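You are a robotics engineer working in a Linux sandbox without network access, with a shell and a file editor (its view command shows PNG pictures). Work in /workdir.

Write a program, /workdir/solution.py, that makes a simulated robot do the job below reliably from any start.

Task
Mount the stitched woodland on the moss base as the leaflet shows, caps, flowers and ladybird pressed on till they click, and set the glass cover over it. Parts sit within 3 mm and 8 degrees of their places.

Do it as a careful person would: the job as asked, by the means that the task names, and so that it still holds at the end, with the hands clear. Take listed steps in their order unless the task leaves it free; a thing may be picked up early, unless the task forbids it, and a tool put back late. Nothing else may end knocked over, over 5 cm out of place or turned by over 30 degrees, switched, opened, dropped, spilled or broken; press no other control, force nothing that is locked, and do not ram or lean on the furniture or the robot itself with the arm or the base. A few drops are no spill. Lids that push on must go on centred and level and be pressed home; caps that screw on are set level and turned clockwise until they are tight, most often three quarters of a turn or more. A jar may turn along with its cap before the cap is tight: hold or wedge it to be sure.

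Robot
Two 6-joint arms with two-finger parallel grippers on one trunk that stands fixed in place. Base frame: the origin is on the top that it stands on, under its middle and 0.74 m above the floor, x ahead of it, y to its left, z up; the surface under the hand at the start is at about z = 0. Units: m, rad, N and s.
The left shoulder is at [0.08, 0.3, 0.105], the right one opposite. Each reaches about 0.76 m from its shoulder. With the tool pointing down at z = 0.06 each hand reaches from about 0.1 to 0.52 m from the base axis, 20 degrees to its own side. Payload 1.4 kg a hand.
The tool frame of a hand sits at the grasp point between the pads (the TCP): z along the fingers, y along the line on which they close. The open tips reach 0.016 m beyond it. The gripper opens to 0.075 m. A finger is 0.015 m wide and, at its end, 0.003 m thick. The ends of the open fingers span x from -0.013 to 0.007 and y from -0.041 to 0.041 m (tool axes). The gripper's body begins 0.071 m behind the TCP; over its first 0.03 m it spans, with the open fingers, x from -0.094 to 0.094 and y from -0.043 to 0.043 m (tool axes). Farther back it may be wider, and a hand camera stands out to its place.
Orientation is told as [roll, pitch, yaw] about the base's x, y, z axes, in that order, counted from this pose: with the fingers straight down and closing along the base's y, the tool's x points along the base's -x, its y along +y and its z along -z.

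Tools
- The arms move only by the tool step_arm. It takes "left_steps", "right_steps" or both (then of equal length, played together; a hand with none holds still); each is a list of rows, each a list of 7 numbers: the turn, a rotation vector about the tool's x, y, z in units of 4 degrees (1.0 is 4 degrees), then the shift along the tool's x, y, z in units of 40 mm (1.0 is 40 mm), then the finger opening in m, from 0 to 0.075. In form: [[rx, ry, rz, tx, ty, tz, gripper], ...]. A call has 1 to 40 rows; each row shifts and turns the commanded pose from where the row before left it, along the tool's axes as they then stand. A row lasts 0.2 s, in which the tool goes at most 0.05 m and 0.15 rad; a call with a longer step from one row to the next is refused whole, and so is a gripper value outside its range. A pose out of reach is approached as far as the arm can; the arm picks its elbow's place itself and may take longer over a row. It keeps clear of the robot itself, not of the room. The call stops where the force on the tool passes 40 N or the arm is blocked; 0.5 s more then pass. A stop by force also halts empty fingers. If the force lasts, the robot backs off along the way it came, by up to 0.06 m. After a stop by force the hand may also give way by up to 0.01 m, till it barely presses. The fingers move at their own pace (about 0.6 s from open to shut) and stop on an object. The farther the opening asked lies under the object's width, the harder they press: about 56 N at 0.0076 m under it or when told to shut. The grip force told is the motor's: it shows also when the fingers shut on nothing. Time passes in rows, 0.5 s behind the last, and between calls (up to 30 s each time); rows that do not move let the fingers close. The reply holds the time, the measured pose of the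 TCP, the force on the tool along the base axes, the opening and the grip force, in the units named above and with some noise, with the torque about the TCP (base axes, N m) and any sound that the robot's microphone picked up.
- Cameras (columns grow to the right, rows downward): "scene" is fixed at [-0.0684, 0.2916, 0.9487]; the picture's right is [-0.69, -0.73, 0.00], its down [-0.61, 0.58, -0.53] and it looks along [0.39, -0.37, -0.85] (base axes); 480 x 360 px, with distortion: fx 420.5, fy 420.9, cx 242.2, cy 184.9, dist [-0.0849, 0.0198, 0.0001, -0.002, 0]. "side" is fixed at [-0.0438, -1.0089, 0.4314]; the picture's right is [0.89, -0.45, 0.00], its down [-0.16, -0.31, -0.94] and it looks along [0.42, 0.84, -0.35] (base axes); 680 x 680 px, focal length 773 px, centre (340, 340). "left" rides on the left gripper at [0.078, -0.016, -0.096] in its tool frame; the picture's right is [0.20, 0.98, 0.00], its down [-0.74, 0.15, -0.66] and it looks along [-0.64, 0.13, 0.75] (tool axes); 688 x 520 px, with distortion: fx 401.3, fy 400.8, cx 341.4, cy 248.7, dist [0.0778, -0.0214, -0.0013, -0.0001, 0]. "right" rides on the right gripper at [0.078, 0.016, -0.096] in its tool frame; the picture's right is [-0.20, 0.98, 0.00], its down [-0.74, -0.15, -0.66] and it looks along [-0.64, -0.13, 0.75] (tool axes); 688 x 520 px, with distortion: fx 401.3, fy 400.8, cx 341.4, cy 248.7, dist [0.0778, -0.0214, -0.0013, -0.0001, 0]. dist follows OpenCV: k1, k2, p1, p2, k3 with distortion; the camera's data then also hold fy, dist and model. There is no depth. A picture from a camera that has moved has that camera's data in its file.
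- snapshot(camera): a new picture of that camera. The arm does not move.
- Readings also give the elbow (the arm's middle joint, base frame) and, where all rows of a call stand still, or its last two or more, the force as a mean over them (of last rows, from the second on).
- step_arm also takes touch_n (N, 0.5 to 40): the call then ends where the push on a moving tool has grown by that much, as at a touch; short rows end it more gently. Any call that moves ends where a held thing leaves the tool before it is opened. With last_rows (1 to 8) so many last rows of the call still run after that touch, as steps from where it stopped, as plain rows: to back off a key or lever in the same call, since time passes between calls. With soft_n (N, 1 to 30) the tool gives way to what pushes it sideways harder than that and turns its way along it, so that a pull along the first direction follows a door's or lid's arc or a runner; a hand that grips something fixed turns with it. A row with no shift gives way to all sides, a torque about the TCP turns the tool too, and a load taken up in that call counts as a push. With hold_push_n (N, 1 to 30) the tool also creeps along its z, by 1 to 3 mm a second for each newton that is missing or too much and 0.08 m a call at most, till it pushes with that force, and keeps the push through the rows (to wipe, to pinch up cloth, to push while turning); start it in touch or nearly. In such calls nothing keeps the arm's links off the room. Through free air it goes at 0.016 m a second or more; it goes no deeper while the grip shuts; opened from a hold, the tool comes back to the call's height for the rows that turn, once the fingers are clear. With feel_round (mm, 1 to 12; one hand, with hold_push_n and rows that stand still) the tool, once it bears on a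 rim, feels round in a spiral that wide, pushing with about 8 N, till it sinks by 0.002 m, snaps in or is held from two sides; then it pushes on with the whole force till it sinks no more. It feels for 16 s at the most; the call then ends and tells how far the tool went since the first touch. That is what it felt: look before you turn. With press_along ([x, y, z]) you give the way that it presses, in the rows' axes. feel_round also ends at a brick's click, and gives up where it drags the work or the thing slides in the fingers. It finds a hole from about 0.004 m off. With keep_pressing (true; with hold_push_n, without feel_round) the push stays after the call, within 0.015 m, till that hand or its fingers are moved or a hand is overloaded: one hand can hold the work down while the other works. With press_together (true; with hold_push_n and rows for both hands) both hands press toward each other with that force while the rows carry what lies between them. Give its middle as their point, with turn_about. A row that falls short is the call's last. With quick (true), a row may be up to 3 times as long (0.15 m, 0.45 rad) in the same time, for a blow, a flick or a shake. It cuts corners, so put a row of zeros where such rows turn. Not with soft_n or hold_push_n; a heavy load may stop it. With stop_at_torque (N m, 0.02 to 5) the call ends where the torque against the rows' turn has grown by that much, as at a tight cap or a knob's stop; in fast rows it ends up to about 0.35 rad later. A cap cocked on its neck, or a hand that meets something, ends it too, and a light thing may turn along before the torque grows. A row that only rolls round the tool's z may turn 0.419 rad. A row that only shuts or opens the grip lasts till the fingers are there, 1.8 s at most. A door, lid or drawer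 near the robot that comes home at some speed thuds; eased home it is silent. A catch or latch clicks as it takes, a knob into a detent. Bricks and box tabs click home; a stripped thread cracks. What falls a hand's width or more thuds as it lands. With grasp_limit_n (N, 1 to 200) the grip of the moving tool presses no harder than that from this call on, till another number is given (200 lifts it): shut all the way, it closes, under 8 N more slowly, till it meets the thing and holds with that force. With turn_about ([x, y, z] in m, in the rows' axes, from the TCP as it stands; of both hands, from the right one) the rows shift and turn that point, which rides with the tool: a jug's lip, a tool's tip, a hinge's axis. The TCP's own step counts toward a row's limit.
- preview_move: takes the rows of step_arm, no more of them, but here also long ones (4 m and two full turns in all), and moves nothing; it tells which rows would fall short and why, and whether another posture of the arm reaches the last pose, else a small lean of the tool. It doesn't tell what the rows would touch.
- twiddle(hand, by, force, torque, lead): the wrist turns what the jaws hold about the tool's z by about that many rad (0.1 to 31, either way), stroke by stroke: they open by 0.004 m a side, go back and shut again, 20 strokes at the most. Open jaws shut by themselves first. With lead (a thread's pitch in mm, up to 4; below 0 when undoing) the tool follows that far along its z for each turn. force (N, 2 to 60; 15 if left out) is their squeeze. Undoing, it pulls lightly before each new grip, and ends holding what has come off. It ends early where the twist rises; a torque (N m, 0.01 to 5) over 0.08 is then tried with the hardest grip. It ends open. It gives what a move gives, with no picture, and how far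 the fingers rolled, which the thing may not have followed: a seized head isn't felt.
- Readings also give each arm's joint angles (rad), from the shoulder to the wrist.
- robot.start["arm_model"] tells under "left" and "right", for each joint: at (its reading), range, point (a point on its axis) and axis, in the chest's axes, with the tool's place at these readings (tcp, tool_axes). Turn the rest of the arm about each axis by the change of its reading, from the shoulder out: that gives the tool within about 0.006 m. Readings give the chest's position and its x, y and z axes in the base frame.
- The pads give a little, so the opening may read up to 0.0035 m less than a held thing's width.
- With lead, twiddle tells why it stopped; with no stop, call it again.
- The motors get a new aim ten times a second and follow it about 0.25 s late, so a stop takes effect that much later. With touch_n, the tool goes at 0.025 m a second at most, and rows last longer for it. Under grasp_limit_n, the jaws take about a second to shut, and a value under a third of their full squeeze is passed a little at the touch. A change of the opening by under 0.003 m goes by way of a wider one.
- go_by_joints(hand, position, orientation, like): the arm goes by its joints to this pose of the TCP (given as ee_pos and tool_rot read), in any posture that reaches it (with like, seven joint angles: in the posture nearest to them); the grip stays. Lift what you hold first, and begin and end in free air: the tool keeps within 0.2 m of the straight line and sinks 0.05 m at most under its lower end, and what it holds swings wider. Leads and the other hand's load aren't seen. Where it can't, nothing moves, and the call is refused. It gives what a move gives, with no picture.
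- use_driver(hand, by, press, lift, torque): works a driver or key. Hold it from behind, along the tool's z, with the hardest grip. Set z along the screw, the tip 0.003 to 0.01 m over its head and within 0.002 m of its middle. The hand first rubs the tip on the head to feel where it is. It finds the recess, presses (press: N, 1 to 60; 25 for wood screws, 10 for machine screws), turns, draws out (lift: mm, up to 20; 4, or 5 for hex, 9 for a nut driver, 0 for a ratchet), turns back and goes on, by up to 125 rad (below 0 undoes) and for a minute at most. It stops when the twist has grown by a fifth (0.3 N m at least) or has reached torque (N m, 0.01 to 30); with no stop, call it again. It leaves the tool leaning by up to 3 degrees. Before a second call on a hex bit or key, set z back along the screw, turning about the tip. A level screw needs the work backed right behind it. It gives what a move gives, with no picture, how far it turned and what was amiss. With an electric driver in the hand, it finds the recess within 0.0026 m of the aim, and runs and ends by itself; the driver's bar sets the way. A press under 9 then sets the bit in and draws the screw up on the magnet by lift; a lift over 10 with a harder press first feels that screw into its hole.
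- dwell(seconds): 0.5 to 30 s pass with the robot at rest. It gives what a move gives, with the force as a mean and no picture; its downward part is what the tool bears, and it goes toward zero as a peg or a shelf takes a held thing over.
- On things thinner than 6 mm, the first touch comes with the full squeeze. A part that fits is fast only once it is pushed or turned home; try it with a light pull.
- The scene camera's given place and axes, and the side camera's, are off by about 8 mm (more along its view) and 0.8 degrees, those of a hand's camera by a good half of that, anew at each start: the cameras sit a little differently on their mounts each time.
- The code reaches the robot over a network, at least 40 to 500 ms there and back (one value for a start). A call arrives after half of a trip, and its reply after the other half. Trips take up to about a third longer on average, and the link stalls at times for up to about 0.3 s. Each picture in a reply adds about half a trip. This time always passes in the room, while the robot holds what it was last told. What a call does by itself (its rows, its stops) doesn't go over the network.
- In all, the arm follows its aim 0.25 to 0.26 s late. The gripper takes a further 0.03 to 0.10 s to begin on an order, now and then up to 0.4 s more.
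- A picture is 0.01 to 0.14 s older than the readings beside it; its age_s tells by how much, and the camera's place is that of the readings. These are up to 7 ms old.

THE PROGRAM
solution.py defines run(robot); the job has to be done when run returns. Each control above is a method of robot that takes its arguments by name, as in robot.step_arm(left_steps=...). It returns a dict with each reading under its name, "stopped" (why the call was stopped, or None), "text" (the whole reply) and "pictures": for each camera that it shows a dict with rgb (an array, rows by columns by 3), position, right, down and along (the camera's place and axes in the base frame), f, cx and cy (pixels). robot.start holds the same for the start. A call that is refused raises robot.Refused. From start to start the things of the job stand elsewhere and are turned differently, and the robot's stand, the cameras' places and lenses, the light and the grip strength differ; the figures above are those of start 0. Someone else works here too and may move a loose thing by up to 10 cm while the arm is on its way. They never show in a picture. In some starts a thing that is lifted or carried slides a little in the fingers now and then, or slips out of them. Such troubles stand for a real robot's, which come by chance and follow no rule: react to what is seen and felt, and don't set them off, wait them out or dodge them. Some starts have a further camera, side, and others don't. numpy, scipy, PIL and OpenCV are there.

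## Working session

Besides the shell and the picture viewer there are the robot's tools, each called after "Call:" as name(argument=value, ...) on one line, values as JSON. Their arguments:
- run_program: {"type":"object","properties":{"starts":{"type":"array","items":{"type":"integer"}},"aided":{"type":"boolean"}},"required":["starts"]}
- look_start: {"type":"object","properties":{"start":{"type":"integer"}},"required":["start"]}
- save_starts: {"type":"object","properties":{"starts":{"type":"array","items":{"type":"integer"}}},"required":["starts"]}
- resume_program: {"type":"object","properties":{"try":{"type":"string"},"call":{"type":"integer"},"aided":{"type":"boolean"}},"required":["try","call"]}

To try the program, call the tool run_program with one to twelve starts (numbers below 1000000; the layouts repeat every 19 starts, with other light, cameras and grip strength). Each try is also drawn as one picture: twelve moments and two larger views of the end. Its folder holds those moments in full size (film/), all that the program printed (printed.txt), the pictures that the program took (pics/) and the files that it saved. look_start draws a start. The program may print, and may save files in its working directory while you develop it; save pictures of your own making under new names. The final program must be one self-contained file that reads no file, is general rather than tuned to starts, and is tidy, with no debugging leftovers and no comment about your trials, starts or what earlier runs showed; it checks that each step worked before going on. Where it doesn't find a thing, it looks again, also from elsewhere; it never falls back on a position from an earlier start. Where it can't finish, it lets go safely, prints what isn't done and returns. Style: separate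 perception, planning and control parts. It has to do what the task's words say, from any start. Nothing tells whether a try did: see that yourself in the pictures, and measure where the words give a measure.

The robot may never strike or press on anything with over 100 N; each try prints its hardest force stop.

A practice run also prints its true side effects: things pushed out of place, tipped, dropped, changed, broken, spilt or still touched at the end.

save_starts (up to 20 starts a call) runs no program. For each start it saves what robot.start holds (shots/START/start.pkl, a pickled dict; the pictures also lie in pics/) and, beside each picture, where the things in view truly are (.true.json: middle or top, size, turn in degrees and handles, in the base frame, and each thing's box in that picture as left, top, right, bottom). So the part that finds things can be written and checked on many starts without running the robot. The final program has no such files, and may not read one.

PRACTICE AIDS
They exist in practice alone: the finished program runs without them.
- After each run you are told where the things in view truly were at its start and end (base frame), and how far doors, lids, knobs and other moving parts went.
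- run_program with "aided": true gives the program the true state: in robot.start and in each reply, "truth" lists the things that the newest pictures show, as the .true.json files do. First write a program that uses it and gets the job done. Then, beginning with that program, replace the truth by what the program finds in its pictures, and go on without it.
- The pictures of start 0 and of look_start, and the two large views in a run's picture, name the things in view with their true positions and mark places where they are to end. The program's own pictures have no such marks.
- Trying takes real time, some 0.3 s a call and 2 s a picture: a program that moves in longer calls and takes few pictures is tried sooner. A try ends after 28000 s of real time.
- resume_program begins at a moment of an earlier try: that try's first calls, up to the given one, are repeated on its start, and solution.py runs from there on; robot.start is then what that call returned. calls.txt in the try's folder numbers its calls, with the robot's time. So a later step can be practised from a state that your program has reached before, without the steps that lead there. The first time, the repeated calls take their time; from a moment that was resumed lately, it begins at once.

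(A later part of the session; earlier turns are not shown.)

Call:
run_program(starts=[77,78,79,80,81,82,83,84,85,86,87,88], aided=true)

```text
start 77: the program ran to its end; ended at 1544 s after 700 calls; force stops 0; side effects: none; picture: runs/029_start77/film.png
truly, at the start (base frame, m): moss base middle [0.313, 0.246, 0.017], turned 90.0 degrees; stitched snail middle [0.17, 0.505, 0.018], turned -15.0 degrees; stitched acorn middle [0.19, 0.614, 0.01], turned -55.0 degrees; stitched acorn middle [0.128, 0.561, 0.021], turned 148.0 degrees; tall fern middle [0.48, 0.442, 0.05], turned -123.0 degrees; short fern middle [0.475, 0.25, 0.005], turned -162.0 degrees; short toadstool stalk middle [0.484, 0.497, 0.008], turned 89.0 degrees; medium toadstool stalk middle [0.105, 0.687, 0.033], turned 99.0 degrees; tall toadstool stalk middle [0.421, 0.59, 0.05], turned -90.0 degrees; short flower stem middle [0.442, 0.378, 0.027], turned -77.0 degrees; tall flower stem middle [0.421, 0.52, 0.046], turned -90.0 degrees; glass cover middle [0.187, -0.105, 0.091], turned -106.0 degrees; toadstool cap middle [0.232, 0.081, 0.009], turned 109.0 degrees; toadstool cap middle [0.509, -0.016, 0.01], turned -108.0 degrees; toadstool cap middle [0.146, 0.159, 0.014], turned -25.0 degrees; flower head middle [0.297, 0.52, 0.027], turned 150.0 degrees
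truly, at the end (base frame, m): moss base middle [0.313, 0.246, 0.017], turned 90.0 degrees; stitched snail middle [0.373, 0.238, 0.041], turned 90.0 degrees; stitched acorn middle [0.367, 0.29, 0.043], turned 58.0 degrees; stitched acorn middle [0.334, 0.225, 0.043], turned 46.0 degrees; tall fern middle [0.261, 0.203, 0.073], turned 90.0 degrees; short fern middle [0.269, 0.294, 0.064], turned -88.0 degrees; short toadstool stalk middle [0.333, 0.266, 0.045], turned -69.0 degrees; medium toadstool stalk middle [0.305, 0.198, 0.055], turned -5.0 degrees; tall toadstool stalk middle [0.281, 0.249, 0.066], turned -138.0 degrees; short flower stem middle [0.356, 0.192, 0.049], turned -136.0 degrees; tall flower stem middle [0.316, 0.308, 0.062], turned 109.0 degrees; glass cover middle [0.312, 0.248, 0.109], turned -21.0 degrees; toadstool cap middle [0.333, 0.266, 0.069], turned 171.0 degrees; toadstool cap middle [0.305, 0.198, 0.09], turned 112.0 degrees; toadstool cap middle [0.281, 0.249, 0.116], turned 106.0 degrees; flower head middle [0.356, 0.192, 0.077], turned -127.0 degrees
Setback: the right hand did not get hold of the short fern.
Setback: the right hand did not get hold of the short fern.
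Setback: the short fern has swung round in the left hand.
Setback: stopped in row 10 (left hand): the held thing left the tool; the commanded pose is now the measured o
Setback: the short fern has dropped out of the left hand.
The woodland is mounted and covered.
cpu 172 views 202 rss 244

start 78: the program ran to its end; ended at 1664 s after 774 calls; force stops 0; side effects: none; picture: runs/029_start78/film.png
truly, at the start (base frame, m): moss base middle [0.316, -0.03, 0.017], turned -90.0 degrees; stitched snail middle [0.133, 0.406, 0.018], turned -48.0 degrees; stitched acorn middle [0.472, 0.096, 0.021], turned -49.0 degrees; stitched acorn middle [0.526, 0.278, 0.021], turned 65.0 degrees; tall fern middle [0.581, 0.201, 0.005], turned -52.0 degrees; short fern middle [0.456, -0.073, 0.005], turned 51.0 degrees; short toadstool stalk middle [0.585, 0.292, 0.023], turned -87.0 degrees; medium toadstool stalk middle [0.132, 0.06, 0.033], turned 98.0 degrees; tall toadstool stalk middle [0.421, 0.29, 0.05], turned -90.0 degrees; short flower stem middle [0.324, 0.101, 0.027], turned -58.0 degrees; tall flower stem middle [0.421, 0.22, 0.046], turned -90.0 degrees; glass cover middle [0.248, -0.399, 0.091], turned 81.0 degrees; toadstool cap middle [0.448, -0.256, 0.009], turned 90.0 degrees; toadstool cap middle [0.305, -0.241, 0.01], turned 118.0 degrees; toadstool cap middle [0.159, -0.19, 0.014], turned 24.0 degrees; flower head middle [0.178, 0.308, 0.009], turned 29.0 degrees
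truly, at the end (base frame, m): moss base middle [0.316, -0.03, 0.017], turned -90.0 degrees; stitched snail middle [0.256, -0.022, 0.041], turned -91.0 degrees; stitched acorn middle [0.262, -0.074, 0.043], turned 128.0 degrees; stitched acorn middle [0.295, -0.009, 0.043], turned 15.0 degrees; tall fern middle [0.368, 0.012, 0.073], turned 90.0 degrees; short fern middle [0.36, -0.078, 0.064], turned 88.0 degrees; short toadstool stalk middle [0.296, -0.05, 0.045], turned -157.0 degrees; medium toadstool stalk middle [0.324, 0.018, 0.055], turned 140.0 degrees; tall toadstool stalk middle [0.348, -0.033, 0.066], turned -135.0 degrees; short flower stem middle [0.274, 0.024, 0.049], turned -74.0 degrees; tall flower stem middle [0.312, -0.092, 0.062], turned -136.0 degrees; glass cover middle [0.315, -0.03, 0.109], turned 165.0 degrees; toadstool cap middle [0.296, -0.05, 0.069], turned -99.0 degrees; toadstool cap middle [0.324, 0.018, 0.09], turned 156.0 degrees; toadstool cap middle [0.348, -0.033, 0.116], turned -171.0 degrees; flower head middle [0.274, 0.024, 0.077], turned 30.0 degrees
Setback: the right hand did not get hold of the tall fern.
Setback: the right hand did not get hold of the tall fern.
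Setback: the left hand did not get hold of the short fern.
Setback: the left hand did not get hold of the short fern.
Setback: the left hand did not get hold of the short fern.
The woodland is mounted and covered.
cpu 164 views 216 rss 255

start 79: the program ran to its end; ended at 1310 s after 668 calls; force stops 0; side effects: none; picture: runs/029_start79/film.png
truly, at the start (base frame, m): moss base middle [0.317, -0.008, 0.017], turned -87.0 degrees; stitched snail middle [0.164, 0.332, 0.018], turned -134.0 degrees; stitched acorn middle [0.135, 0.069, 0.021], turned 11.0 degrees; stitched acorn middle [0.31, 0.445, 0.027], turned -114.0 degrees; tall fern middle [0.551, 0.333, 0.005], turned -149.0 degrees; short fern middle [0.463, 0.099, 0.005], turned -2.0 degrees; short toadstool stalk middle [0.129, 0.172, 0.023], turned -99.0 degrees; medium toadstool stalk middle [0.187, 0.225, 0.033], turned -35.0 degrees; tall toadstool stalk middle [0.421, 0.34, 0.05], turned -90.0 degrees; short flower stem middle [0.51, 0.472, 0.027], turned -175.0 degrees; tall flower stem middle [0.421, 0.27, 0.046], turned -90.0 degrees; glass cover middle [0.264, -0.378, 0.091], turned -95.0 degrees; toadstool cap middle [0.439, -0.371, 0.009], turned -177.0 degrees; toadstool cap middle [0.339, -0.212, 0.01], turned 88.0 degrees; toadstool cap middle [0.111, -0.126, 0.014], turned -136.0 degrees; flower head middle [0.392, 0.197, 0.027], turned -139.0 degrees
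truly, at the end (base frame, m): moss base middle [0.317, -0.008, 0.017], turned -87.0 degrees; stitched snail middle [0.257, -0.003, 0.041], turned -86.0 degrees; stitched acorn middle [0.295, 0.012, 0.043], turned 85.0 degrees; stitched acorn middle [0.266, -0.054, 0.043], turned -136.0 degrees; tall fern middle [0.367, 0.037, 0.073], turned 93.0 degrees; short fern middle [0.364, -0.053, 0.064], turned 94.0 degrees; short toadstool stalk middle [0.299, -0.029, 0.045], turned -124.0 degrees; medium toadstool stalk middle [0.323, 0.041, 0.055], turned -176.0 degrees; tall toadstool stalk middle [0.349, -0.009, 0.066], turned -143.0 degrees; short flower stem middle [0.272, 0.044, 0.049], turned 99.0 degrees; tall flower stem middle [0.318, -0.07, 0.062], turned -149.0 degrees; glass cover middle [0.316, -0.009, 0.109], turned -5.0 degrees; toadstool cap middle [0.299, -0.029, 0.069], turned -117.0 degrees; toadstool cap middle [0.323, 0.041, 0.09], turned -56.0 degrees; toadstool cap middle [0.349, -0.009, 0.116], turned -86.0 degrees; flower head middle [0.273, 0.044, 0.077], turned 177.0 degrees
Setback: the tall fern is not where it was.
Setback: the moss base is not where it was.
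The woodland is mounted and covered.
cpu 136 views 196 rss 254

start 80: the program ran to its end; ended at 1432 s after 632 calls; force stops 0; side effects: none; picture: runs/029_start80/film.png
truly, at the start (base frame, m): moss base middle [0.3, -0.02, 0.017], turned -82.0 degrees; stitched snail middle [0.155, 0.395, 0.018], turned 149.0 degrees; stitched acorn middle [0.168, 0.171, 0.021], turned -113.0 degrees; stitched acorn middle [0.251, 0.29, 0.027], turned -90.0 degrees; tall fern middle [0.129, 0.088, 0.005], turned 174.0 degrees; short fern middle [0.504, 0.312, 0.005], turned 86.0 degrees; short toadstool stalk middle [0.257, 0.441, 0.023], turned -68.0 degrees; medium toadstool stalk middle [0.508, 0.394, 0.033], turned -56.0 degrees; tall toadstool stalk middle [0.421, 0.29, 0.05], turned -90.0 degrees; tall flower stem middle [0.421, 0.22, 0.046], turned -90.0 degrees; glass cover middle [0.336, -0.442, 0.091], turned 87.0 degrees; toadstool cap middle [0.468, -0.178, 0.009], turned -78.0 degrees; toadstool cap middle [0.298, -0.202, 0.01], turned -162.0 degrees; toadstool cap middle [0.09, -0.112, 0.014], turned 112.0 degrees; flower head middle [0.106, 0.043, 0.01], turned -8.0 degrees; flower head middle [0.399, 0.333, 0.027], turned 94.0 degrees
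truly, at the end (base frame, m): moss base middle [0.3, -0.02, 0.017], turned -82.0 degrees; stitched snail middle [0.24, -0.02, 0.041], turned -82.0 degrees; stitched acorn middle [0.277, -0.002, 0.043], turned 119.0 degrees; stitched acorn middle [0.253, -0.07, 0.043], turned 145.0 degrees; tall fern middle [0.346, 0.029, 0.073], turned -81.0 degrees; short fern middle [0.35, -0.061, 0.064], turned -81.0 degrees; short toadstool stalk middle [0.283, -0.042, 0.045], turned -21.0 degrees; medium toadstool stalk middle [0.302, 0.029, 0.055], turned -139.0 degrees; tall toadstool stalk middle [0.332, -0.018, 0.066], turned -148.0 degrees; short flower stem middle [0.251, 0.028, 0.049], turned -175.0 degrees; tall flower stem middle [0.306, -0.082, 0.062], turned -125.0 degrees; glass cover middle [0.298, -0.021, 0.109], turned -173.0 degrees; toadstool cap middle [0.283, -0.042, 0.069], turned 166.0 degrees; toadstool cap middle [0.302, 0.029, 0.09], turned 87.0 degrees; toadstool cap middle [0.332, -0.018, 0.116], turned 161.0 degrees; flower head middle [0.251, 0.028, 0.077], turned 83.0 degrees
The woodland is mounted and covered.
cpu 138 views 186 rss 253

start 81: the simulator could not run this start; take another

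start 82: the program ran to its end; ended at 1825 s after 790 calls; force stops 1, the hardest at 40 N; side effects: none; picture: runs/029_start82/film.png
truly, at the start (base frame, m): moss base middle [0.316, -0.13, 0.017], turned -90.0 degrees; stitched snail middle [0.191, 0.027, 0.007], turned -93.0 degrees; stitched acorn middle [0.272, 0.005, 0.021], turned 35.0 degrees; stitched acorn middle [0.52, 0.315, 0.021], turned 171.0 degrees; tall fern middle [0.403, 0.372, 0.005], turned 147.0 degrees; short fern middle [0.292, 0.349, 0.005], turned 97.0 degrees; short toadstool stalk middle [0.12, -0.055, 0.023], turned 130.0 degrees; medium toadstool stalk middle [0.14, 0.137, 0.033], turned 28.0 degrees; tall toadstool stalk middle [0.421, 0.19, 0.05], turned -90.0 degrees; short flower stem middle [0.365, 0.004, 0.027], turned 130.0 degrees; tall flower stem middle [0.421, 0.12, 0.046], turned -90.0 degrees; glass cover middle [0.182, -0.515, 0.091], turned -3.0 degrees; toadstool cap middle [0.459, -0.161, 0.009], turned -4.0 degrees; toadstool cap middle [0.339, -0.378, 0.01], turned -78.0 degrees; toadstool cap middle [0.151, -0.321, 0.014], turned 106.0 degrees; flower head middle [0.48, 0.206, 0.009], turned 115.0 degrees
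truly, at the end (base frame, m): moss base middle [0.316, -0.13, 0.017], turned -90.0 degrees; stitched snail middle [0.256, -0.122, 0.041], turned -89.0 degrees; stitched acorn middle [0.262, -0.174, 0.043], turned 12.0 degrees; stitched acorn middle [0.295, -0.109, 0.043], turned -33.0 degrees; tall fern middle [0.368, -0.088, 0.073], turned 89.0 degrees; short fern middle [0.36, -0.178, 0.064], turned 89.0 degrees; short toadstool stalk middle [0.296, -0.15, 0.045], turned 48.0 degrees; medium toadstool stalk middle [0.324, -0.082, 0.055], turned -161.0 degrees; tall toadstool stalk middle [0.348, -0.133, 0.066], turned -130.0 degrees; short flower stem middle [0.274, -0.076, 0.049], turned 174.0 degrees; tall flower stem middle [0.313, -0.192, 0.062], turned 8.0 degrees; glass cover middle [0.315, -0.132, 0.109], turned 149.0 degrees; toadstool cap middle [0.296, -0.15, 0.069], turned -133.0 degrees; toadstool cap middle [0.324, -0.082, 0.09], turned -12.0 degrees; toadstool cap middle [0.348, -0.133, 0.116], turned -43.0 degrees; flower head middle [0.274, -0.076, 0.077], turned -112.0 degrees
Setback: the left hand came down on something by the snail.
Setback: the left hand came down on something by the snail.
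Setback: the snail has swung round in the left hand.
Setback: the cover is not where it was.
The woodland is mounted and covered.
cpu 154 views 212 rss 245

start 83: the program ran to its end; ended at 1744 s after 865 calls; force stops 0; side effects: none; picture: runs/029_start83/film.png
truly, at the start (base frame, m): moss base middle [0.301, -0.058, 0.017], turned -84.0 degrees; stitched snail middle [0.188, 0.332, 0.007], turned 111.0 degrees; stitched acorn middle [0.093, 0.031, 0.021], turned 144.0 degrees; stitched acorn middle [0.145, 0.345, 0.01], turned -126.0 degrees; tall fern middle [0.569, 0.261, 0.005], turned -14.0 degrees; short fern middle [0.191, 0.248, 0.005], turned -36.0 degrees; short toadstool stalk middle [0.234, 0.43, 0.023], turned -50.0 degrees; medium toadstool stalk middle [0.263, 0.093, 0.033], turned -47.0 degrees; tall toadstool stalk middle [0.421, 0.29, 0.05], turned -90.0 degrees; short flower stem middle [0.153, 0.374, 0.027], turned 55.0 degrees; tall flower stem middle [0.421, 0.22, 0.046], turned -90.0 degrees; glass cover middle [0.263, -0.444, 0.091], turned 88.0 degrees; toadstool cap middle [0.159, -0.218, 0.009], turned 176.0 degrees; toadstool cap middle [0.447, -0.254, 0.01], turned -91.0 degrees; toadstool cap middle [0.078, -0.15, 0.014], turned 97.0 degrees; flower head middle [0.14, 0.267, 0.009], turned 106.0 degrees
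truly, at the end (base frame, m): moss base middle [0.304, -0.057, 0.017], turned -82.0 degrees; stitched snail middle [0.244, -0.057, 0.041], turned -82.0 degrees; stitched acorn middle [0.28, -0.039, 0.043], turned -32.0 degrees; stitched acorn middle [0.257, -0.108, 0.043], turned -156.0 degrees; tall fern middle [0.35, -0.008, 0.073], turned 98.0 degrees; short fern middle [0.354, -0.098, 0.064], turned 96.0 degrees; short toadstool stalk middle [0.287, -0.079, 0.045], turned -40.0 degrees; medium toadstool stalk middle [0.306, -0.008, 0.055], turned -53.0 degrees; tall toadstool stalk middle [0.336, -0.055, 0.066], turned -143.0 degrees; short flower stem middle [0.255, -0.009, 0.049], turned 165.0 degrees; tall flower stem middle [0.31, -0.119, 0.062], turned -142.0 degrees; glass cover middle [0.304, -0.059, 0.109], turned -160.0 degrees; toadstool cap middle [0.287, -0.079, 0.069], turned 3.0 degrees; toadstool cap middle [0.306, -0.008, 0.09], turned 157.0 degrees; toadstool cap middle [0.336, -0.055, 0.116], turned -168.0 degrees; flower head middle [0.255, -0.009, 0.077], turned 109.0 degrees
Setback: the left hand came down on something by the snail.
Setback: the short fern does not sit in its place.
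The woodland is mounted and covered.
cpu 206 views 244 rss 388

start 84: the program ran to its end; ended at 1416 s after 690 calls; force stops 1, the hardest at 40 N; side effects: none; picture: runs/029_start84/film.png
truly, at the start (base frame, m): moss base middle [0.339, -0.061, 0.017], turned -89.0 degrees; stitched snail middle [0.397, 0.44, 0.018], turned -139.0 degrees; stitched acorn middle [0.162, 0.385, 0.021], turned 140.0 degrees; stitched acorn middle [0.579, 0.248, 0.021], turned 16.0 degrees; tall fern middle [0.243, 0.106, 0.005], turned 93.0 degrees; short fern middle [0.464, 0.17, 0.005], turned 14.0 degrees; short toadstool stalk middle [0.505, 0.288, 0.023], turned -146.0 degrees; medium toadstool stalk middle [0.457, 0.436, 0.033], turned 24.0 degrees; tall toadstool stalk middle [0.411, 0.295, 0.05], turned -89.0 degrees; short flower stem middle [0.175, 0.006, 0.027], turned 164.0 degrees; tall flower stem middle [0.412, 0.225, 0.046], turned -89.0 degrees; glass cover middle [0.256, -0.43, 0.091], turned -95.0 degrees; toadstool cap middle [0.445, -0.362, 0.009], turned -42.0 degrees; toadstool cap middle [0.43, -0.219, 0.01], turned -77.0 degrees; toadstool cap middle [0.235, -0.244, 0.014], turned -111.0 degrees; flower head middle [0.477, 0.238, 0.009], turned -84.0 degrees
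truly, at the end (base frame, m): moss base middle [0.338, -0.062, 0.017], turned -90.0 degrees; stitched snail middle [0.279, -0.054, 0.041], turned -90.0 degrees; stitched acorn middle [0.285, -0.106, 0.043], turned -141.0 degrees; stitched acorn middle [0.317, -0.041, 0.043], turned 103.0 degrees; tall fern middle [0.39, -0.019, 0.073], turned 90.0 degrees; short fern middle [0.383, -0.109, 0.064], turned 91.0 degrees; short toadstool stalk middle [0.319, -0.082, 0.045], turned 141.0 degrees; medium toadstool stalk middle [0.346, -0.014, 0.055], turned -45.0 degrees; tall toadstool stalk middle [0.37, -0.064, 0.066], turned -142.0 degrees; short flower stem middle [0.296, -0.008, 0.049], turned 178.0 degrees; tall flower stem middle [0.336, -0.124, 0.062], turned -144.0 degrees; glass cover middle [0.34, -0.062, 0.109], turned 2.0 degrees; toadstool cap middle [0.319, -0.082, 0.069], turned 14.0 degrees; toadstool cap middle [0.346, -0.014, 0.09], turned -179.0 degrees; toadstool cap middle [0.37, -0.064, 0.116], turned -92.0 degrees; flower head middle [0.296, -0.008, 0.077], turned 23.0 degrees
The woodland is mounted and covered.
cpu 150 views 196 rss 254

start 85: the program ran to its end; ended at 1915 s after 990 calls; force stops 0; side effects: none; picture: runs/029_start85/film.png
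truly, at the start (base frame, m): moss base middle [0.292, -0.145, 0.017], turned -96.0 degrees; stitched snail middle [0.425, 0.323, 0.018], turned -157.0 degrees; stitched acorn middle [0.482, 0.153, 0.021], turned 179.0 degrees; stitched acorn middle [0.195, 0.325, 0.021], turned 131.0 degrees; tall fern middle [0.141, 0.245, 0.005], turned -82.0 degrees; short fern middle [0.33, 0.324, 0.005], turned -106.0 degrees; short toadstool stalk middle [0.557, 0.113, 0.023], turned -77.0 degrees; medium toadstool stalk middle [0.141, 0.303, 0.033], turned -2.0 degrees; tall toadstool stalk middle [0.409, 0.189, 0.05], turned -87.0 degrees; tall flower stem middle [0.413, 0.119, 0.046], turned -87.0 degrees; glass cover middle [0.226, -0.484, 0.091], turned 81.0 degrees; toadstool cap middle [0.463, -0.375, 0.009], turned -156.0 degrees; toadstool cap middle [0.379, -0.339, 0.01], turned -87.0 degrees; toadstool cap middle [0.25, -0.313, 0.014], turned -62.0 degrees; flower head middle [0.469, 0.035, 0.009], turned 80.0 degrees; flower head middle [0.491, 0.205, 0.009], turned -127.0 degrees
truly, at the end (base frame, m): moss base middle [0.292, -0.144, 0.017], turned -96.0 degrees; stitched snail middle [0.233, -0.13, 0.041], turned -96.0 degrees; stitched acorn middle [0.273, -0.121, 0.043], turned 149.0 degrees; stitched acorn middle [0.233, -0.182, 0.043], turned -19.0 degrees; tall fern middle [0.348, -0.108, 0.073], turned 85.0 degrees; short fern middle [0.33, -0.197, 0.064], turned -96.0 degrees; short toadstool stalk middle [0.27, -0.162, 0.045], turned -168.0 degrees; medium toadstool stalk middle [0.305, -0.097, 0.055], turned 91.0 degrees; tall toadstool stalk middle [0.323, -0.151, 0.066], turned -139.0 degrees; short flower stem middle [0.256, -0.086, 0.049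], turned 168.0 degrees; tall flower stem middle [0.282, -0.205, 0.062], turned -136.0 degrees; glass cover middle [0.292, -0.145, 0.109], turned -161.0 degrees; toadstool cap middle [0.27, -0.162, 0.069], turned 105.0 degrees; toadstool cap middle [0.305, -0.097, 0.09], turned -30.0 degrees; toadstool cap middle [0.323, -0.151, 0.116], turned -117.0 degrees; flower head middle [0.256, -0.086, 0.077], turned 38.0 degrees
Setback: the right hand fell short of its aim.
Setback: the medium stalk is not where it was.
Setback: the short fern has turned against its seat.
Setback: the short fern has turned against its seat.
Setback: the short fern did not go home.
The woodland is mounted and covered.
cpu 237 views 275 rss 349

start 86: the program ran to its end; ended at 1615 s after 711 calls; force stops 0; side effects: none; picture: runs/029_start86/film.png
truly, at the start (base frame, m): moss base middle [0.33, -0.129, 0.017], turned -87.0 degrees; stitched snail middle [0.154, 0.302, 0.018], turned 179.0 degrees; stitched acorn middle [0.06, 0.086, 0.021], turned -13.0 degrees; stitched acorn middle [0.112, 0.097, 0.021], turned 168.0 degrees; tall fern middle [0.508, 0.25, 0.005], turned 29.0 degrees; short fern middle [0.559, 0.132, 0.005], turned 21.0 degrees; short toadstool stalk middle [0.153, 0.117, 0.023], turned 151.0 degrees; medium toadstool stalk middle [0.316, 0.326, 0.033], turned 94.0 degrees; tall toadstool stalk middle [0.421, 0.19, 0.05], turned -90.0 degrees; short flower stem middle [0.129, 0.256, 0.027], turned 49.0 degrees; tall flower stem middle [0.421, 0.12, 0.046], turned -90.0 degrees; glass cover middle [0.44, -0.483, 0.091], turned 0.0 degrees; toadstool cap middle [0.175, -0.393, 0.009], turned -63.0 degrees; toadstool cap middle [0.156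, -0.217, 0.01], turned 99.0 degrees; toadstool cap middle [0.255, -0.323, 0.014], turned 111.0 degrees; flower head middle [0.147, -0.066, 0.009], turned 15.0 degrees
truly, at the end (base frame, m): moss base middle [0.33, -0.129, 0.017], turned -87.0 degrees; stitched snail middle [0.269, -0.124, 0.041], turned -88.0 degrees; stitched acorn middle [0.278, -0.176, 0.043], turned -53.0 degrees; stitched acorn middle [0.308, -0.109, 0.043], turned -78.0 degrees; tall fern middle [0.379, -0.084, 0.073], turned 93.0 degrees; short fern middle [0.376, -0.175, 0.064], turned -87.0 degrees; short toadstool stalk middle [0.311, -0.15, 0.045], turned -98.0 degrees; medium toadstool stalk middle [0.335, -0.081, 0.055], turned 28.0 degrees; tall toadstool stalk middle [0.362, -0.13, 0.066], turned -128.0 degrees; short flower stem middle [0.285, -0.077, 0.049], turned 105.0 degrees; tall flower stem middle [0.33, -0.191, 0.062], turned -97.0 degrees; glass cover middle [0.328, -0.13, 0.109], turned 78.0 degrees; toadstool cap middle [0.311, -0.15, 0.069], turned 172.0 degrees; toadstool cap middle [0.335, -0.081, 0.09], turned -95.0 degrees; toadstool cap middle [0.362, -0.13, 0.116], turned 137.0 degrees; flower head middle [0.285, -0.077, 0.077], turned -175.0 degrees
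Setback: the left hand did not get hold of the snail.
Setback: the medium stalk has turned against its seat.
Setback: the ladybird is not where it was.
The woodland is mounted and covered.
cpu 157 views 211 rss 253

start 87: the program ran to its end; ended at 1592 s after 732 calls; force stops 0; side effects: none; picture: runs/029_start87/film.png
truly, at the start (base frame, m): moss base middle [0.281, 0.363, 0.017], turned 15.0 degrees; stitched snail middle [0.079, 0.751, 0.018], turned 56.0 degrees; stitched acorn middle [0.448, 0.33, 0.021], turned -85.0 degrees; stitched acorn middle [0.058, 0.495, 0.021], turned -127.0 degrees; tall fern middle [0.611, 0.74, 0.005], turned -33.0 degrees; short fern middle [0.457, 0.399, 0.005], turned 121.0 degrees; short toadstool stalk middle [0.482, 0.536, 0.023], turned -175.0 degrees; medium toadstool stalk middle [0.512, 0.604, 0.033], turned 52.0 degrees; tall toadstool stalk middle [0.421, 0.69, 0.05], turned -90.0 degrees; short flower stem middle [0.162, 0.631, 0.027], turned 140.0 degrees; tall flower stem middle [0.421, 0.62, 0.046], turned -90.0 degrees; glass cover middle [0.443, -0.023, 0.091], turned -164.0 degrees; toadstool cap middle [0.278, -0.027, 0.009], turned 99.0 degrees; toadstool cap middle [0.161, 0.184, 0.01], turned -16.0 degrees; toadstool cap middle [0.468, 0.268, 0.014], turned -13.0 degrees; flower head middle [0.354, 0.618, 0.027], turned 48.0 degrees
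truly, at the end (base frame, m): moss base middle [0.281, 0.363, 0.017], turned 14.0 degrees; stitched snail middle [0.289, 0.303, 0.041], turned 14.0 degrees; stitched acorn middle [0.266, 0.337, 0.043], turned 23.0 degrees; stitched acorn middle [0.337, 0.322, 0.043], turned -120.0 degrees; tall fern middle [0.227, 0.403, 0.073], turned 14.0 degrees; short fern middle [0.317, 0.418, 0.064], turned -166.0 degrees; short toadstool stalk middle [0.306, 0.348, 0.045], turned 160.0 degrees; medium toadstool stalk middle [0.233, 0.359, 0.055], turned -17.0 degrees; tall toadstool stalk middle [0.276, 0.395, 0.066], turned -92.0 degrees; short flower stem middle [0.239, 0.309, 0.049], turned -2.0 degrees; tall flower stem middle [0.342, 0.375, 0.062], turned -93.0 degrees; glass cover middle [0.279, 0.363, 0.109], turned -128.0 degrees; toadstool cap middle [0.306, 0.348, 0.069], turned 143.0 degrees; toadstool cap middle [0.233, 0.359, 0.09], turned -157.0 degrees; toadstool cap middle [0.276, 0.395, 0.116], turned -112.0 degrees; flower head middle [0.24, 0.309, 0.077], turned -10.0 degrees
Setback: the tall fern did not come along with the fingers.
Setback: stopped in row 11 (left hand): the held thing left the tool; the commanded pose is now the measured o
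Setback: the cover has dropped out of the left hand.
Setback: the moss base is not where it was.
The woodland is mounted and covered.
cpu 201 views 216 rss 361

start 88: the program ran to its end; ended at 1527 s after 730 calls; force stops 0; side effects: none; picture: runs/029_start88/film.png
truly, at the start (base frame, m): moss base middle [0.334, 0.266, 0.017], turned 170.0 degrees; stitched snail middle [0.556, 0.611, 0.018], turned -76.0 degrees; stitched acorn middle [0.278, 0.721, 0.01], turned 151.0 degrees; stitched acorn middle [0.603, 0.678, 0.021], turned 8.0 degrees; tall fern middle [0.074, 0.496, 0.005], turned 123.0 degrees; short fern middle [0.551, 0.531, 0.005], turned 174.0 degrees; short toadstool stalk middle [0.118, 0.597, 0.023], turned 100.0 degrees; medium toadstool stalk middle [0.125, 0.647, 0.033], turned -155.0 degrees; tall toadstool stalk middle [0.421, 0.59, 0.05], turned -90.0 degrees; short flower stem middle [0.155, 0.539, 0.027], turned -10.0 degrees; tall flower stem middle [0.421, 0.52, 0.046], turned -90.0 degrees; glass cover middle [0.45, -0.123, 0.091], turned -104.0 degrees; toadstool cap middle [0.429, 0.102, 0.009], turned 119.0 degrees; toadstool cap middle [0.31, 0.072, 0.01], turned -84.0 degrees; toadstool cap middle [0.229, 0.085, 0.014], turned 158.0 degrees; flower head middle [0.175, 0.716, 0.009], turned -111.0 degrees
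truly, at the end (base frame, m): moss base middle [0.334, 0.266, 0.017], turned 170.0 degrees; stitched snail middle [0.352, 0.323, 0.041], turned 170.0 degrees; stitched acorn middle [0.3, 0.327, 0.043], turned 122.0 degrees; stitched acorn middle [0.358, 0.283, 0.043], turned 20.0 degrees; tall fern middle [0.366, 0.207, 0.073], turned 170.0 degrees; short fern middle [0.279, 0.231, 0.064], turned -10.0 degrees; short toadstool stalk middle [0.318, 0.289, 0.045], turned 20.0 degrees; medium toadstool stalk middle [0.38, 0.249, 0.055], turned 84.0 degrees; tall toadstool stalk middle [0.325, 0.235, 0.066], turned -130.0 degrees; short flower stem middle [0.394, 0.297, 0.049], turned 95.0 degrees; tall flower stem middle [0.273, 0.28, 0.062], turned 116.0 degrees; glass cover middle [0.332, 0.267, 0.109], turned -23.0 degrees; toadstool cap middle [0.318, 0.289, 0.069], turned -22.0 degrees; toadstool cap middle [0.38, 0.249, 0.09], turned 151.0 degrees; toadstool cap middle [0.325, 0.235, 0.116], turned 69.0 degrees; flower head middle [0.395, 0.297, 0.077], turned -170.0 degrees
Setback: the right hand did not get hold of the tall fern.
The woodland is mounted and covered.
cpu 192 views 208 rss 244
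```

```bash
cd /workdir && for s in 77 78 79 80 82 83 84 85 86 87 88; do echo "== $s"; grep PRINT runs/029_start$s/trace.txt | cut -c1-130; done; cat sb.py; cat tl.sh
```

```text
== 77
 359  788.3   124  PRINT Setback: the right hand did not get hold of the short fern.
 370  815.9   126  PRINT Setback: the right hand did not get hold of the short fern.
 376  833.1   128  PRINT Setback: the short fern has swung round in the left hand.
 380  849.9   128  PRINT Setback: stopped in row 10 (left hand): the held thing left the tool; the commanded pose is now the measu
 381  851.4   128  PRINT Setback: the short fern has dropped out of the left hand.
 700 1543.5   172  PRINT The woodland is mounted and covered.
== 78
 328  672.0   101  PRINT Setback: the right hand did not get hold of the tall fern.
 340  701.6   103  PRINT Setback: the right hand did not get hold of the tall fern.
 399  827.1   112  PRINT Setback: the left hand did not get hold of the short fern.
 410  860.6   115  PRINT Setback: the left hand did not get hold of the short fern.
 422  886.3   117  PRINT Setback: the left hand did not get hold of the short fern.
 774 1664.4   164  PRINT The woodland is mounted and covered.
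== 79
 301  575.3    87  PRINT Setback: the tall fern is not where it was.
 662 1286.7   136  PRINT Setback: the moss base is not where it was.
 668 1310.3   136  PRINT The woodland is mounted and covered.
== 80
 632 1431.6   138  PRINT The woodland is mounted and covered.
== 82
 156  370.5    58  PRINT Setback: the left hand came down on something by the snail.
 167  402.5    65  PRINT Setback: the left hand came down on something by the snail.
 197  481.8    75  PRINT Setback: the snail has swung round in the left hand.
 692 1584.9   142  PRINT Setback: the cover is not where it was.
 790 1825.2   154  PRINT The woodland is mounted and covered.
== 83
 190  434.4   100  PRINT Setback: the left hand came down on something by the snail.
 522 1048.2   156  PRINT Setback: the short fern does not sit in its place.
 865 1744.3   206  PRINT The woodland is mounted and covered.
== 84
 690 1416.2   150  PRINT The woodland is mounted and covered.
== 85
 255  536.0   101  PRINT Setback: the right hand fell short of its aim.
 259  555.7   105  PRINT Setback: the medium stalk is not where it was.
 453  912.4   138  PRINT Setback: the short fern has turned against its seat.
 479  947.6   143  PRINT Setback: the short fern has turned against its seat.
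 609 1133.0   162  PRINT Setback: the short fern did not go home.
 618 1155.1   163  PRINT Setback: the short fern is not where it was.
 990 1914.5   237  PRINT The woodland is mounted and covered.
== 86
 174  422.8    75  PRINT Setback: the left hand did not get hold of the snail.
 290  693.3    97  PRINT Setback: the medium stalk has turned against its seat.
 630 1409.0   146  PRINT Setback: the ladybird is not where it was.
 711 1615.0   157  PRINT The woodland is mounted and covered.
== 87
 292  646.0   137  PRINT Setback: the tall fern did not come along with the fingers.
 648 1347.9   189  PRINT Setback: stopped in row 11 (left hand): the held thing left the tool; the commanded pose is now the measu
 649 1349.3   189  PRINT Setback: the cover has dropped out of the left hand.
 679 1427.1   195  PRINT Setback: the moss base is not where it was.
 732 1591.7   201  PRINT The woodland is mounted and covered.
== 88
 351  749.3   135  PRINT Setback: the right hand did not get hold of the tall fern.
 730 1527.0   192  PRINT The woodland is mounted and covered.
"""sb.py run starts: one line per setback"""
import sys,re,glob
r=int(sys.argv[1])
for d in sorted(glob.glob('runs/%03d_start*'%r),key=lambda d:int(d.split('start')[1])):
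    s=d.split('start')[1]
    if sys.argv[2:] and s not in sys.argv[2:]: continue
    k=0;xs=[];part='';out=[]
    for l in open(d+'/trace.txt'):
        m=re.search(r'look \w+ #(\d+)',l)
        if m: k=m.group(1)
        m=re.search(r' plan (.*?) cost',l)
        if m: part=m.group(1)
        m=re.search(r' X (\w+)',l)
        if m: xs.append(m.group(1))
        if 'PRINT Setback' in l:
            t=l.split('Setback: ')[1].replace('the ','').replace(part,'~').replace(' is not where it was',' LOST').replace('moss ','').replace(' hand','').replace('stopped in row','stop')[:34].strip()
            if 'not been found' in t or 'cover LOST' in t or (part=='cover' and '~ LOST' in t) or (out and out[-1].endswith(t) and 'can bring' in t): xs=[];continue
            out.append('%s#%s %s[%s] %s'%(l.split()[0],k,part,xs[0] if xs else '',t));xs=[]
    print(s,'|',' | '.join(out[:int(__import__('os').environ.get('N',7))]))
#!/bin/bash
# tl.sh run start from to [exclude]
awk -v a=$3 -v b=$4 '$1>=a && $1<=b' runs/$(printf %03d $1)_start$2/trace.txt | grep -vE " base \[| X (mount|pick|recover|set_down|try_seat)|settle|> (recover|try_seat|let_go|lower|close_on)|${5:-zzz}" | cut -c1-5,19-${W:-150} | sed 's/  */ /g;s/\[ /[/g'
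```

View /workdir/runs/029_start87/film.png

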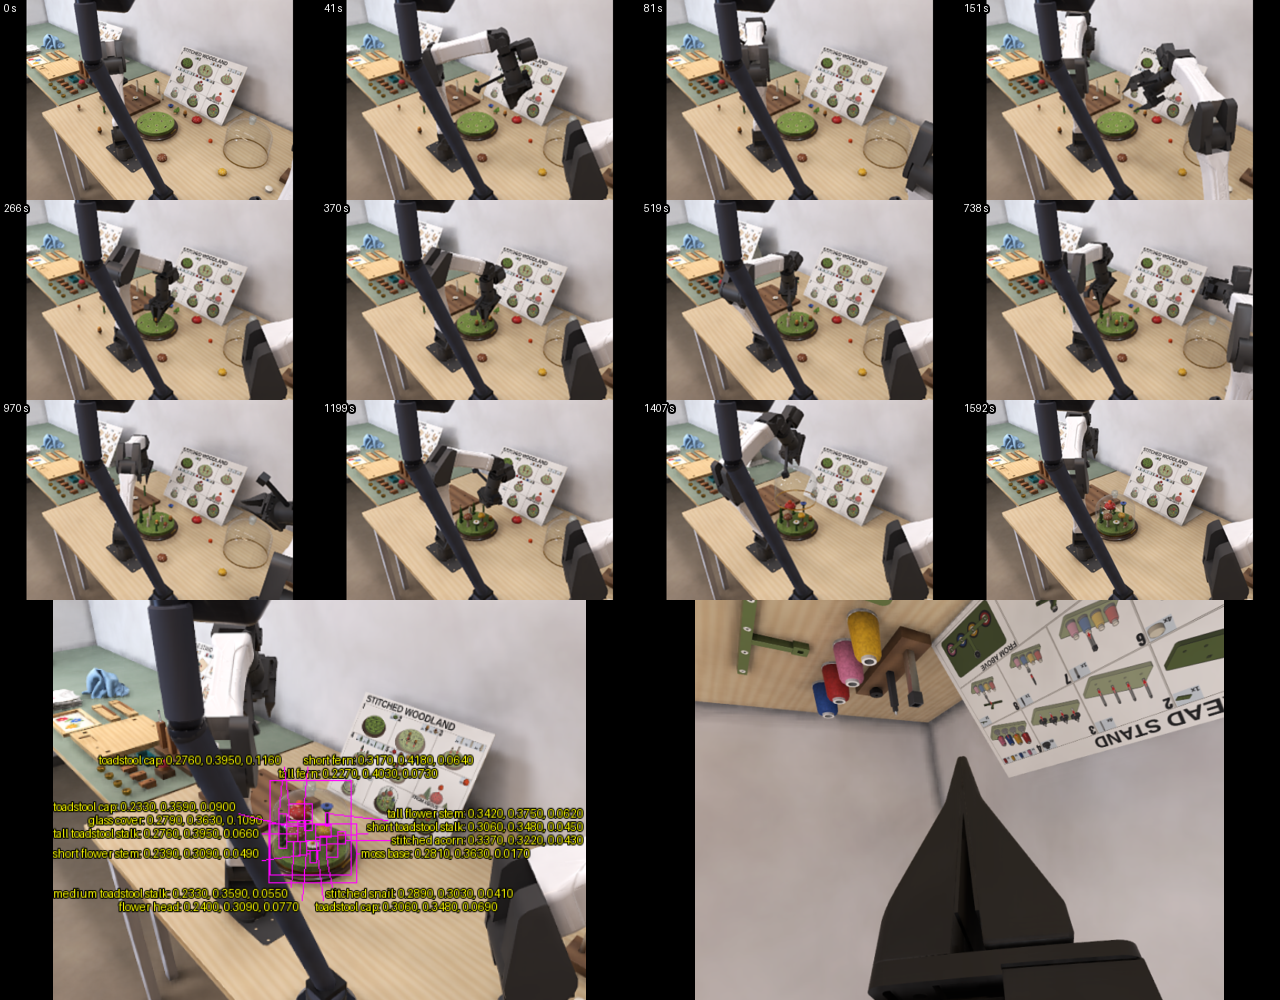

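```bash
cd /workdir && N=9 python3 sb.py 29; W=170 ./tl.sh 29 78 300 445 "travel|look"
```

```text
77 | 359#112 short fern[close_on] right did not get hold of ~. | 370#114 short fern[close_on] right did not get hold of ~. | 376#116 short fern[hand_over] ~ has swung round in left. | 380#116 short fern[lower] stop 10 (left): held thing left to | 381#116 short fern[recover] ~ has dropped out of left.
78 | 328#102 tall fern[close_on] right did not get hold of ~. | 340#104 tall fern[close_on] right did not get hold of ~. | 399#120 short fern[close_on] left did not get hold of ~. | 410#122 short fern[close_on] left did not get hold of ~. | 422#124 short fern[close_on] left did not get hold of ~.
79 | 301#94 tall fern[pick] ~ LOST. | 662#194 cover[set_cover] base LOST.
80 | 
82 | 156#53 snail[pick] left came down on something by ~. | 167#57 snail[pick] left came down on something by ~. | 197#65 snail[hand_over] ~ has swung round in left.
83 | 190#67 snail[pick] left came down on something by ~. | 522#155 short fern[check_seated] ~ does not sit in its place.
84 | 
85 | 255#77 medium stalk[close_on] right fell short of its aim. | 259#78 medium stalk[pick] ~ LOST. | 453#130 short fern[try_seat] ~ has turned against its seat. | 479#138 short fern[try_seat] ~ has turned against its seat. | 609#171 short fern[mount] ~ did not go home. | 618#172 short fern[set_down] ~ LOST.
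86 | 174#60 snail[close_on] left did not get hold of ~. | 290#93 medium stalk[touch_down] ~ has turned against its seat. | 630#186 ladybird[pick] ~ LOST.
87 | 292#97 tall fern[slide] ~ did not come along with fingers. | 648#192 cover[set_cover] stop 11 (left): held thing left to | 649#192 cover[recover] ~ has dropped out of left. | 679#203 cover[set_cover] base LOST.
88 | 351#106 tall fern[close_on] right did not get hold of ~.
 300 glance_at_base off [-0.2 0.1 0.2] T [1.3 0.9 0.5] tilt 2
 301 press 23 F[-1.7 2.1 23.2] w11.8 off [-1.8 -6.9 -6.9] 
 301 = True
 302 relax off [1.9 -3.1 -0. ]
 304 glide miss [1. 0.2 -0.8] F[-0.3 0.7 -1.5] w30.8 
 304 seated True tall stalk 0.80 [-0. -0. -0.] r[0. 0. 0.] T [0.3 -0.1 0.5] tilt 0
 305 glance_at_base 
 305 > check_seated 
 305 seated True tall stalk 0.93 [-0. -0.2 0.1] r[0.4 0. 0. ] T [0.3 -0.1 0.5] tilt 0
 305 plan tall fern cost 9.5 left 14/2/-125 pick takers
 305 > pick ('left', 'tall fern', '[550.4 188.1 6.7] r[47.8 100.4 95.5]')
 308 confirm tall fern 0.75 [-3.7 -2.3 1.6] r[0.3 -0.3 0.2]
 309 glide miss [-0.2 -2.1 4.9] F[0.3 -0.6 5.4] w24.8 
 312 reach_round d [2. 0.4 -1.6] 0.64
 315 = F[0.9 -0.7 0.7] w12.7
 316 glide miss [-0.8 -0.2 -0.8] F[-0.8 -0.3 -2.7] w12.7 
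 317 measure_load 0.50/0.50 hold [0.9 0.7 2.2] r[-0.7 0.3 -0.1] T tilt 92
 317 plan tall fern cost 6.7 left 14/1/-125 takers
 317 > hand_over left
 323 measure_load 0.52/0.52 hold [0.4 0.6 2.2] r[-1. 1. 0.3] T tilt 65
 324 glide miss [0.5 -0.4 -1.7] F[-3.2 -1.5 -3.3] w22.0 
 328 glide miss [0.4 0.6 -2.6] F[-0.6 2.7 -3. ] w22.8 
 328 X close_on Lost the right hand did not get hold of the tall fern
 328 X hand_over Lost the right hand did not get hold of the tall fern
 328 PRINT Setback: the right hand did not get hold of the tall fern.
 329 plan tall fern cost 6.7 left 14/1/-126 takers
 329 > hand_over left
 335 measure_load 0.38/0.38 hold [0.3 -0. 2.2] r[-1.1 0.3 0.5] T [17.5 -9.7 197.5] tilt 77
 336 glide miss [-0.8 -0.7 -3.3] F[-2.2 -2.3 -1.7] w21.7 
 340 glide miss [0.7 -0.5 0.2] F[2.4 1.5 0.4] w22.7 
 340 X close_on Lost the right hand did not get hold of the tall fern
 340 X hand_over Lost the right hand did not get hold of the tall fern
 340 PRINT Setback: the right hand did not get hold of the tall fern.
 341 plan tall fern cost 6.7 left 14/1/-125 takers
 341 > hand_over left
 347 measure_load 0.30/0.30 hold [0.2 -0.1 2.2] r[-1.2 1.5 0.6] T [68.1 -88.3 72.5] tilt 82
 348 glide miss [-0.3 -0.2 -1.8] F[-2.6 -3.6 0.2] w21.6 
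 350 = F[-0.9 -0.7 -0.4] w4.3
 351 relax 
 353 glide miss [-0.2 0.3 -0.1] F[-5.2 1.3 -3.1] w21.8 
 355 measure_load 0.44/0.44 hold [-1.8 -0.5 -0.3] r[0.3 -2.7 0.5] T [68.1 -88.3 73.5] tilt 83
 355 plan tall fern cost 2.6 right 5/35/-17 
 355 > mount ('right', 'tall fern')
 357 > touch_down 
 358 glance_at_base off [0.9 -1.8 27.1] 
 358 measure_load 0.74/0.74 hold [-1.7 -0.6 -0.3] r[0. -2.2 0.8] off [1.3 -1.9 27.1] T [2.5 -2.8 30.5] tilt 3
 359 glide miss [-0.3 -0.5 -0.2] F[4.2 4.4 2.1] w4.2 off [0.1 -4.7 17.8]
 360 glance_at_base off [-1.7 -3.2 18.8] T [0.5 -3.8 21.5] tilt 2
 360 measure_load 0.69/0.69 hold [-1.4 -0.9 -0.3] r[-0. -3. 1.1] off [-2. -3. 18.7] T [0.5 -3.8 21.5] tilt 2
 364 dip 18.7 F[-2. -2.2 4.5] w4.2 off [0.8 -6. 9.4]
 365 relax off [0.4 -6. 9.6]
 366 glance_at_base off [1.1 -5.6 9.2] T [1.5 -5.8 12.5] tilt 3
 366 correct_by_touch hold [0.1 -0.5 -3.4] r[-0. -3. 1.1] off [3.5 -6. 11.8]
 367 dip -6.0 F[0.6 -0.3 -1.1] w4.2 off [3.4 -6. 12. ]
 368 glance_at_base off [3.3 -5.8 12.9] T [1.5 -5.8 13.5] tilt 3
 368 measure_load 0.64/0.64 hold [0.1 0.1 -3.5] r[0.7 -2.9 0.8] off [3.3 -6. 12.9] T [1.5 -5.8 13.5] tilt 3
 369 glide miss [-0.1 -0.1 -0.5] F[-4.6 -3.8 -1.5] w4.2 off [-0.3 0.3 15.5]
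 370 glance_at_base off [-1.1 -0.4 14.9] T [-1.6 -0.8 15.5] tilt 2
 370 measure_load 0.77/0.77 hold [0.2 -0.5 -3.5] r[-0.2 -3.7 1.2] off [-1.5 -0.4 14.9] T [-1.6 -0.8 15.5] tilt 2
 372 dip 12.0 F[-3.2 -1.8 1.7] w4.2 off [0.6 -0.5 9.8]
 373 press 13 F[0. -0.5 13. ] w4.2 off [1.1 -1.4 0.4] 
 374 relax off [-1.4 -0.9 1.2]
 375 glance_at_base off [-0.9 -0.1 1. ] T [-2.6 1.2 1.5] tilt 3
 376 press 23 F[-1.3 -2. 25. ] w4.2 off [4.8 -3.3 -5.6] 
 376 = True
 377 relax off [-0.3 -1.1 0.8]
 379 glide miss [2.6 2. -4.9] F[-5.5 -3.2 -3.4] w23.2 
 379 seated True tall fern 0.79 [0. 0. -0.] r[0. 0. 0.] T [0.4 0.2 1.5] tilt 0
 380 glance_at_base 
 380 > check_seated 
 380 seated True tall fern 0.85 [-0.1 -0.1 -1. ] r[0.1 -0. -1.4] T [0.4 0.2 1.5] tilt 0
 380 plan short fern cost 18.2 right 20/17/70 pick takers
 380 > pick ('right', 'short fern', '[440.4 -32.6 6.8] r[86.2 43.1 39.3]')
 383 confirm short fern 0.77 [5.3 -3.9 2. ] r[0.1 -0. -0.8]
 384 glide miss [-0.6 -2.8 9.1] F[0.5 0.2 7.5] w28.3 
 387 reach_round d [0. 0. 2.7] 0.38
 388 = F[-0.1 0.9 0.7] w18.6
 389 glide miss [0.3 -0.7 -5.5] F[-2.6 -1.7 -2.2] w18.6 
 390 measure_load 0.35/0.35 hold [4.1 0.4 5. ] r[-0.5 3.6 -1.2] T [-7.6 94.8 -34.5] tilt 95
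 390 plan short fern cost 11.5 right 20/15/66 takers
 390 > hand_over right
 395 measure_load 0.33/0.33 hold [6. 0.1 4.9] r[-0. 5.7 -0.6] T [-184.9 -149.5 109.5] tilt 127
 396 glide miss [-0. 0.4 0.1] F[-1.7 -0.7 2.4] w21.8 
 399 glide miss [-0.3 -0.4 -1.1] F[1.7 0.1 -2.6] w22.5 
 399 X close_on Lost the left hand did not get hold of the short fern
 399 X hand_over Lost the left hand did not get hold of the short fern
 399 PRINT Setback: the left hand did not get hold of the short fern.
 400 plan short fern cost 11.5 right 20/13/64 takers
 400 > hand_over right
 406 measure_load 0.36/0.36 hold [5.5 0.2 5. ] r[0.3 4.9 -0.7] T [-146.9 -138.2 83.5] tilt 111
 407 glide miss [-0.7 0.1 0.9] F[-1.4 0.3 1.9] w21.6 
 410 glide miss [0.3 0.1 -0.4] F[1. -0.2 -2.8] w22.5 
 410 X close_on Lost the left hand did not get hold of the short fern
 410 X hand_over Lost the left hand did not get hold of the short fern
 410 PRINT Setback: the left hand did not get hold of the short fern.
 411 plan short fern cost 11.5 right 20/14/65 takers
 411 > hand_over right
 416 measure_load 0.33/0.33 hold [6.1 1. 4.8] r[0.1 6.7 -0.8] T tilt 129
 417 glide miss [-1.1 1.6 0.4] F[-2.1 0.6 2.4] w21.6 
 422 glide miss [-0.3 -0.9 -0.8] F[1.5 0.7 -3.5] w22.8 
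 422 X close_on Lost the left hand did not get hold of the short fern
 422 X hand_over Lost the left hand did not get hold of the short fern
 422 PRINT Setback: the left hand did not get hold of the short fern.
 423 > put_away right
 423 > set_down right
 423 > set_down right
 423 > set_down right
 423 > set_down right
 426 glide miss [1.6 0. 7. ] F[0.7 0.2 6.3] w18.6 
 427 relax 
 429 glide miss [0.2 0.8 -1.7] F[1. 0.6 -3.3] w36.5 
 430 confirm short fern 0.79 [3.1 -2.5 0.7] r[-0.1 -0.1 0.2]
 430 plan short stem cost 2.0 left 13/37/0 pick 
 430 > pick ('left', 'short stem', '[333.9 112.1 0.2] r[-0. -0.2 1.4]')
 434 confirm short stem 0.33 [-0.3 -0.1 -1.4] r[0.3 -0.1 0.1]
 435 glide miss [-0.2 -0.3 0.9] F[0.7 -0.2 2. ] w30.8 
 435 reach_round d [0. 0. 0.] 0.33
 436 = F[0.1 -0.4 3.2] w11.3
 437 glide miss [1.3 -1.2 -1.1] F[-1.4 -0.4 -2.6] w11.3 
 438 measure_load 0.78/0.78 hold [-0.3 0.6 0.9] r[-1.3 0.4 -0. ] T [-76.7 51. 2.5] tilt 1
 438 plan short stem cost 0.5 left 13/38/0 
 438 > mount ('left', 'short stem')
 439 > touch_down 
 440 glance_at_base off [-2.4 5.1 26. ] 
 440 measure_load 0.85/0.85 hold [-0.1 0.6 1. ] r[-1.2 -0.5 0. ] off [-2.6 5.4 26. ] T [-2.3 3.5 27.5] tilt 0
 441 glide miss [-0.2 0.1 -0.2] F[3.4 -2.9 1.3] w11.3 off [-3. -3.2 17.7]
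 442 glance_at_base off [-2.9 -2.3 17.3] T [-2.3 -3.5 18.5] tilt 0
 442 measure_load 0.83/0.83 hold [0. 0.5 1. ] r[-0.9 -0.1 0.1] off [-2.5 -2.3 17.3] T [-2.3 -3.5 18.5] tilt 0
 445 dip 17.2 F[-1.9 4.5 6.5] w11.3 off [-4.1 -4.3 9.9]
```

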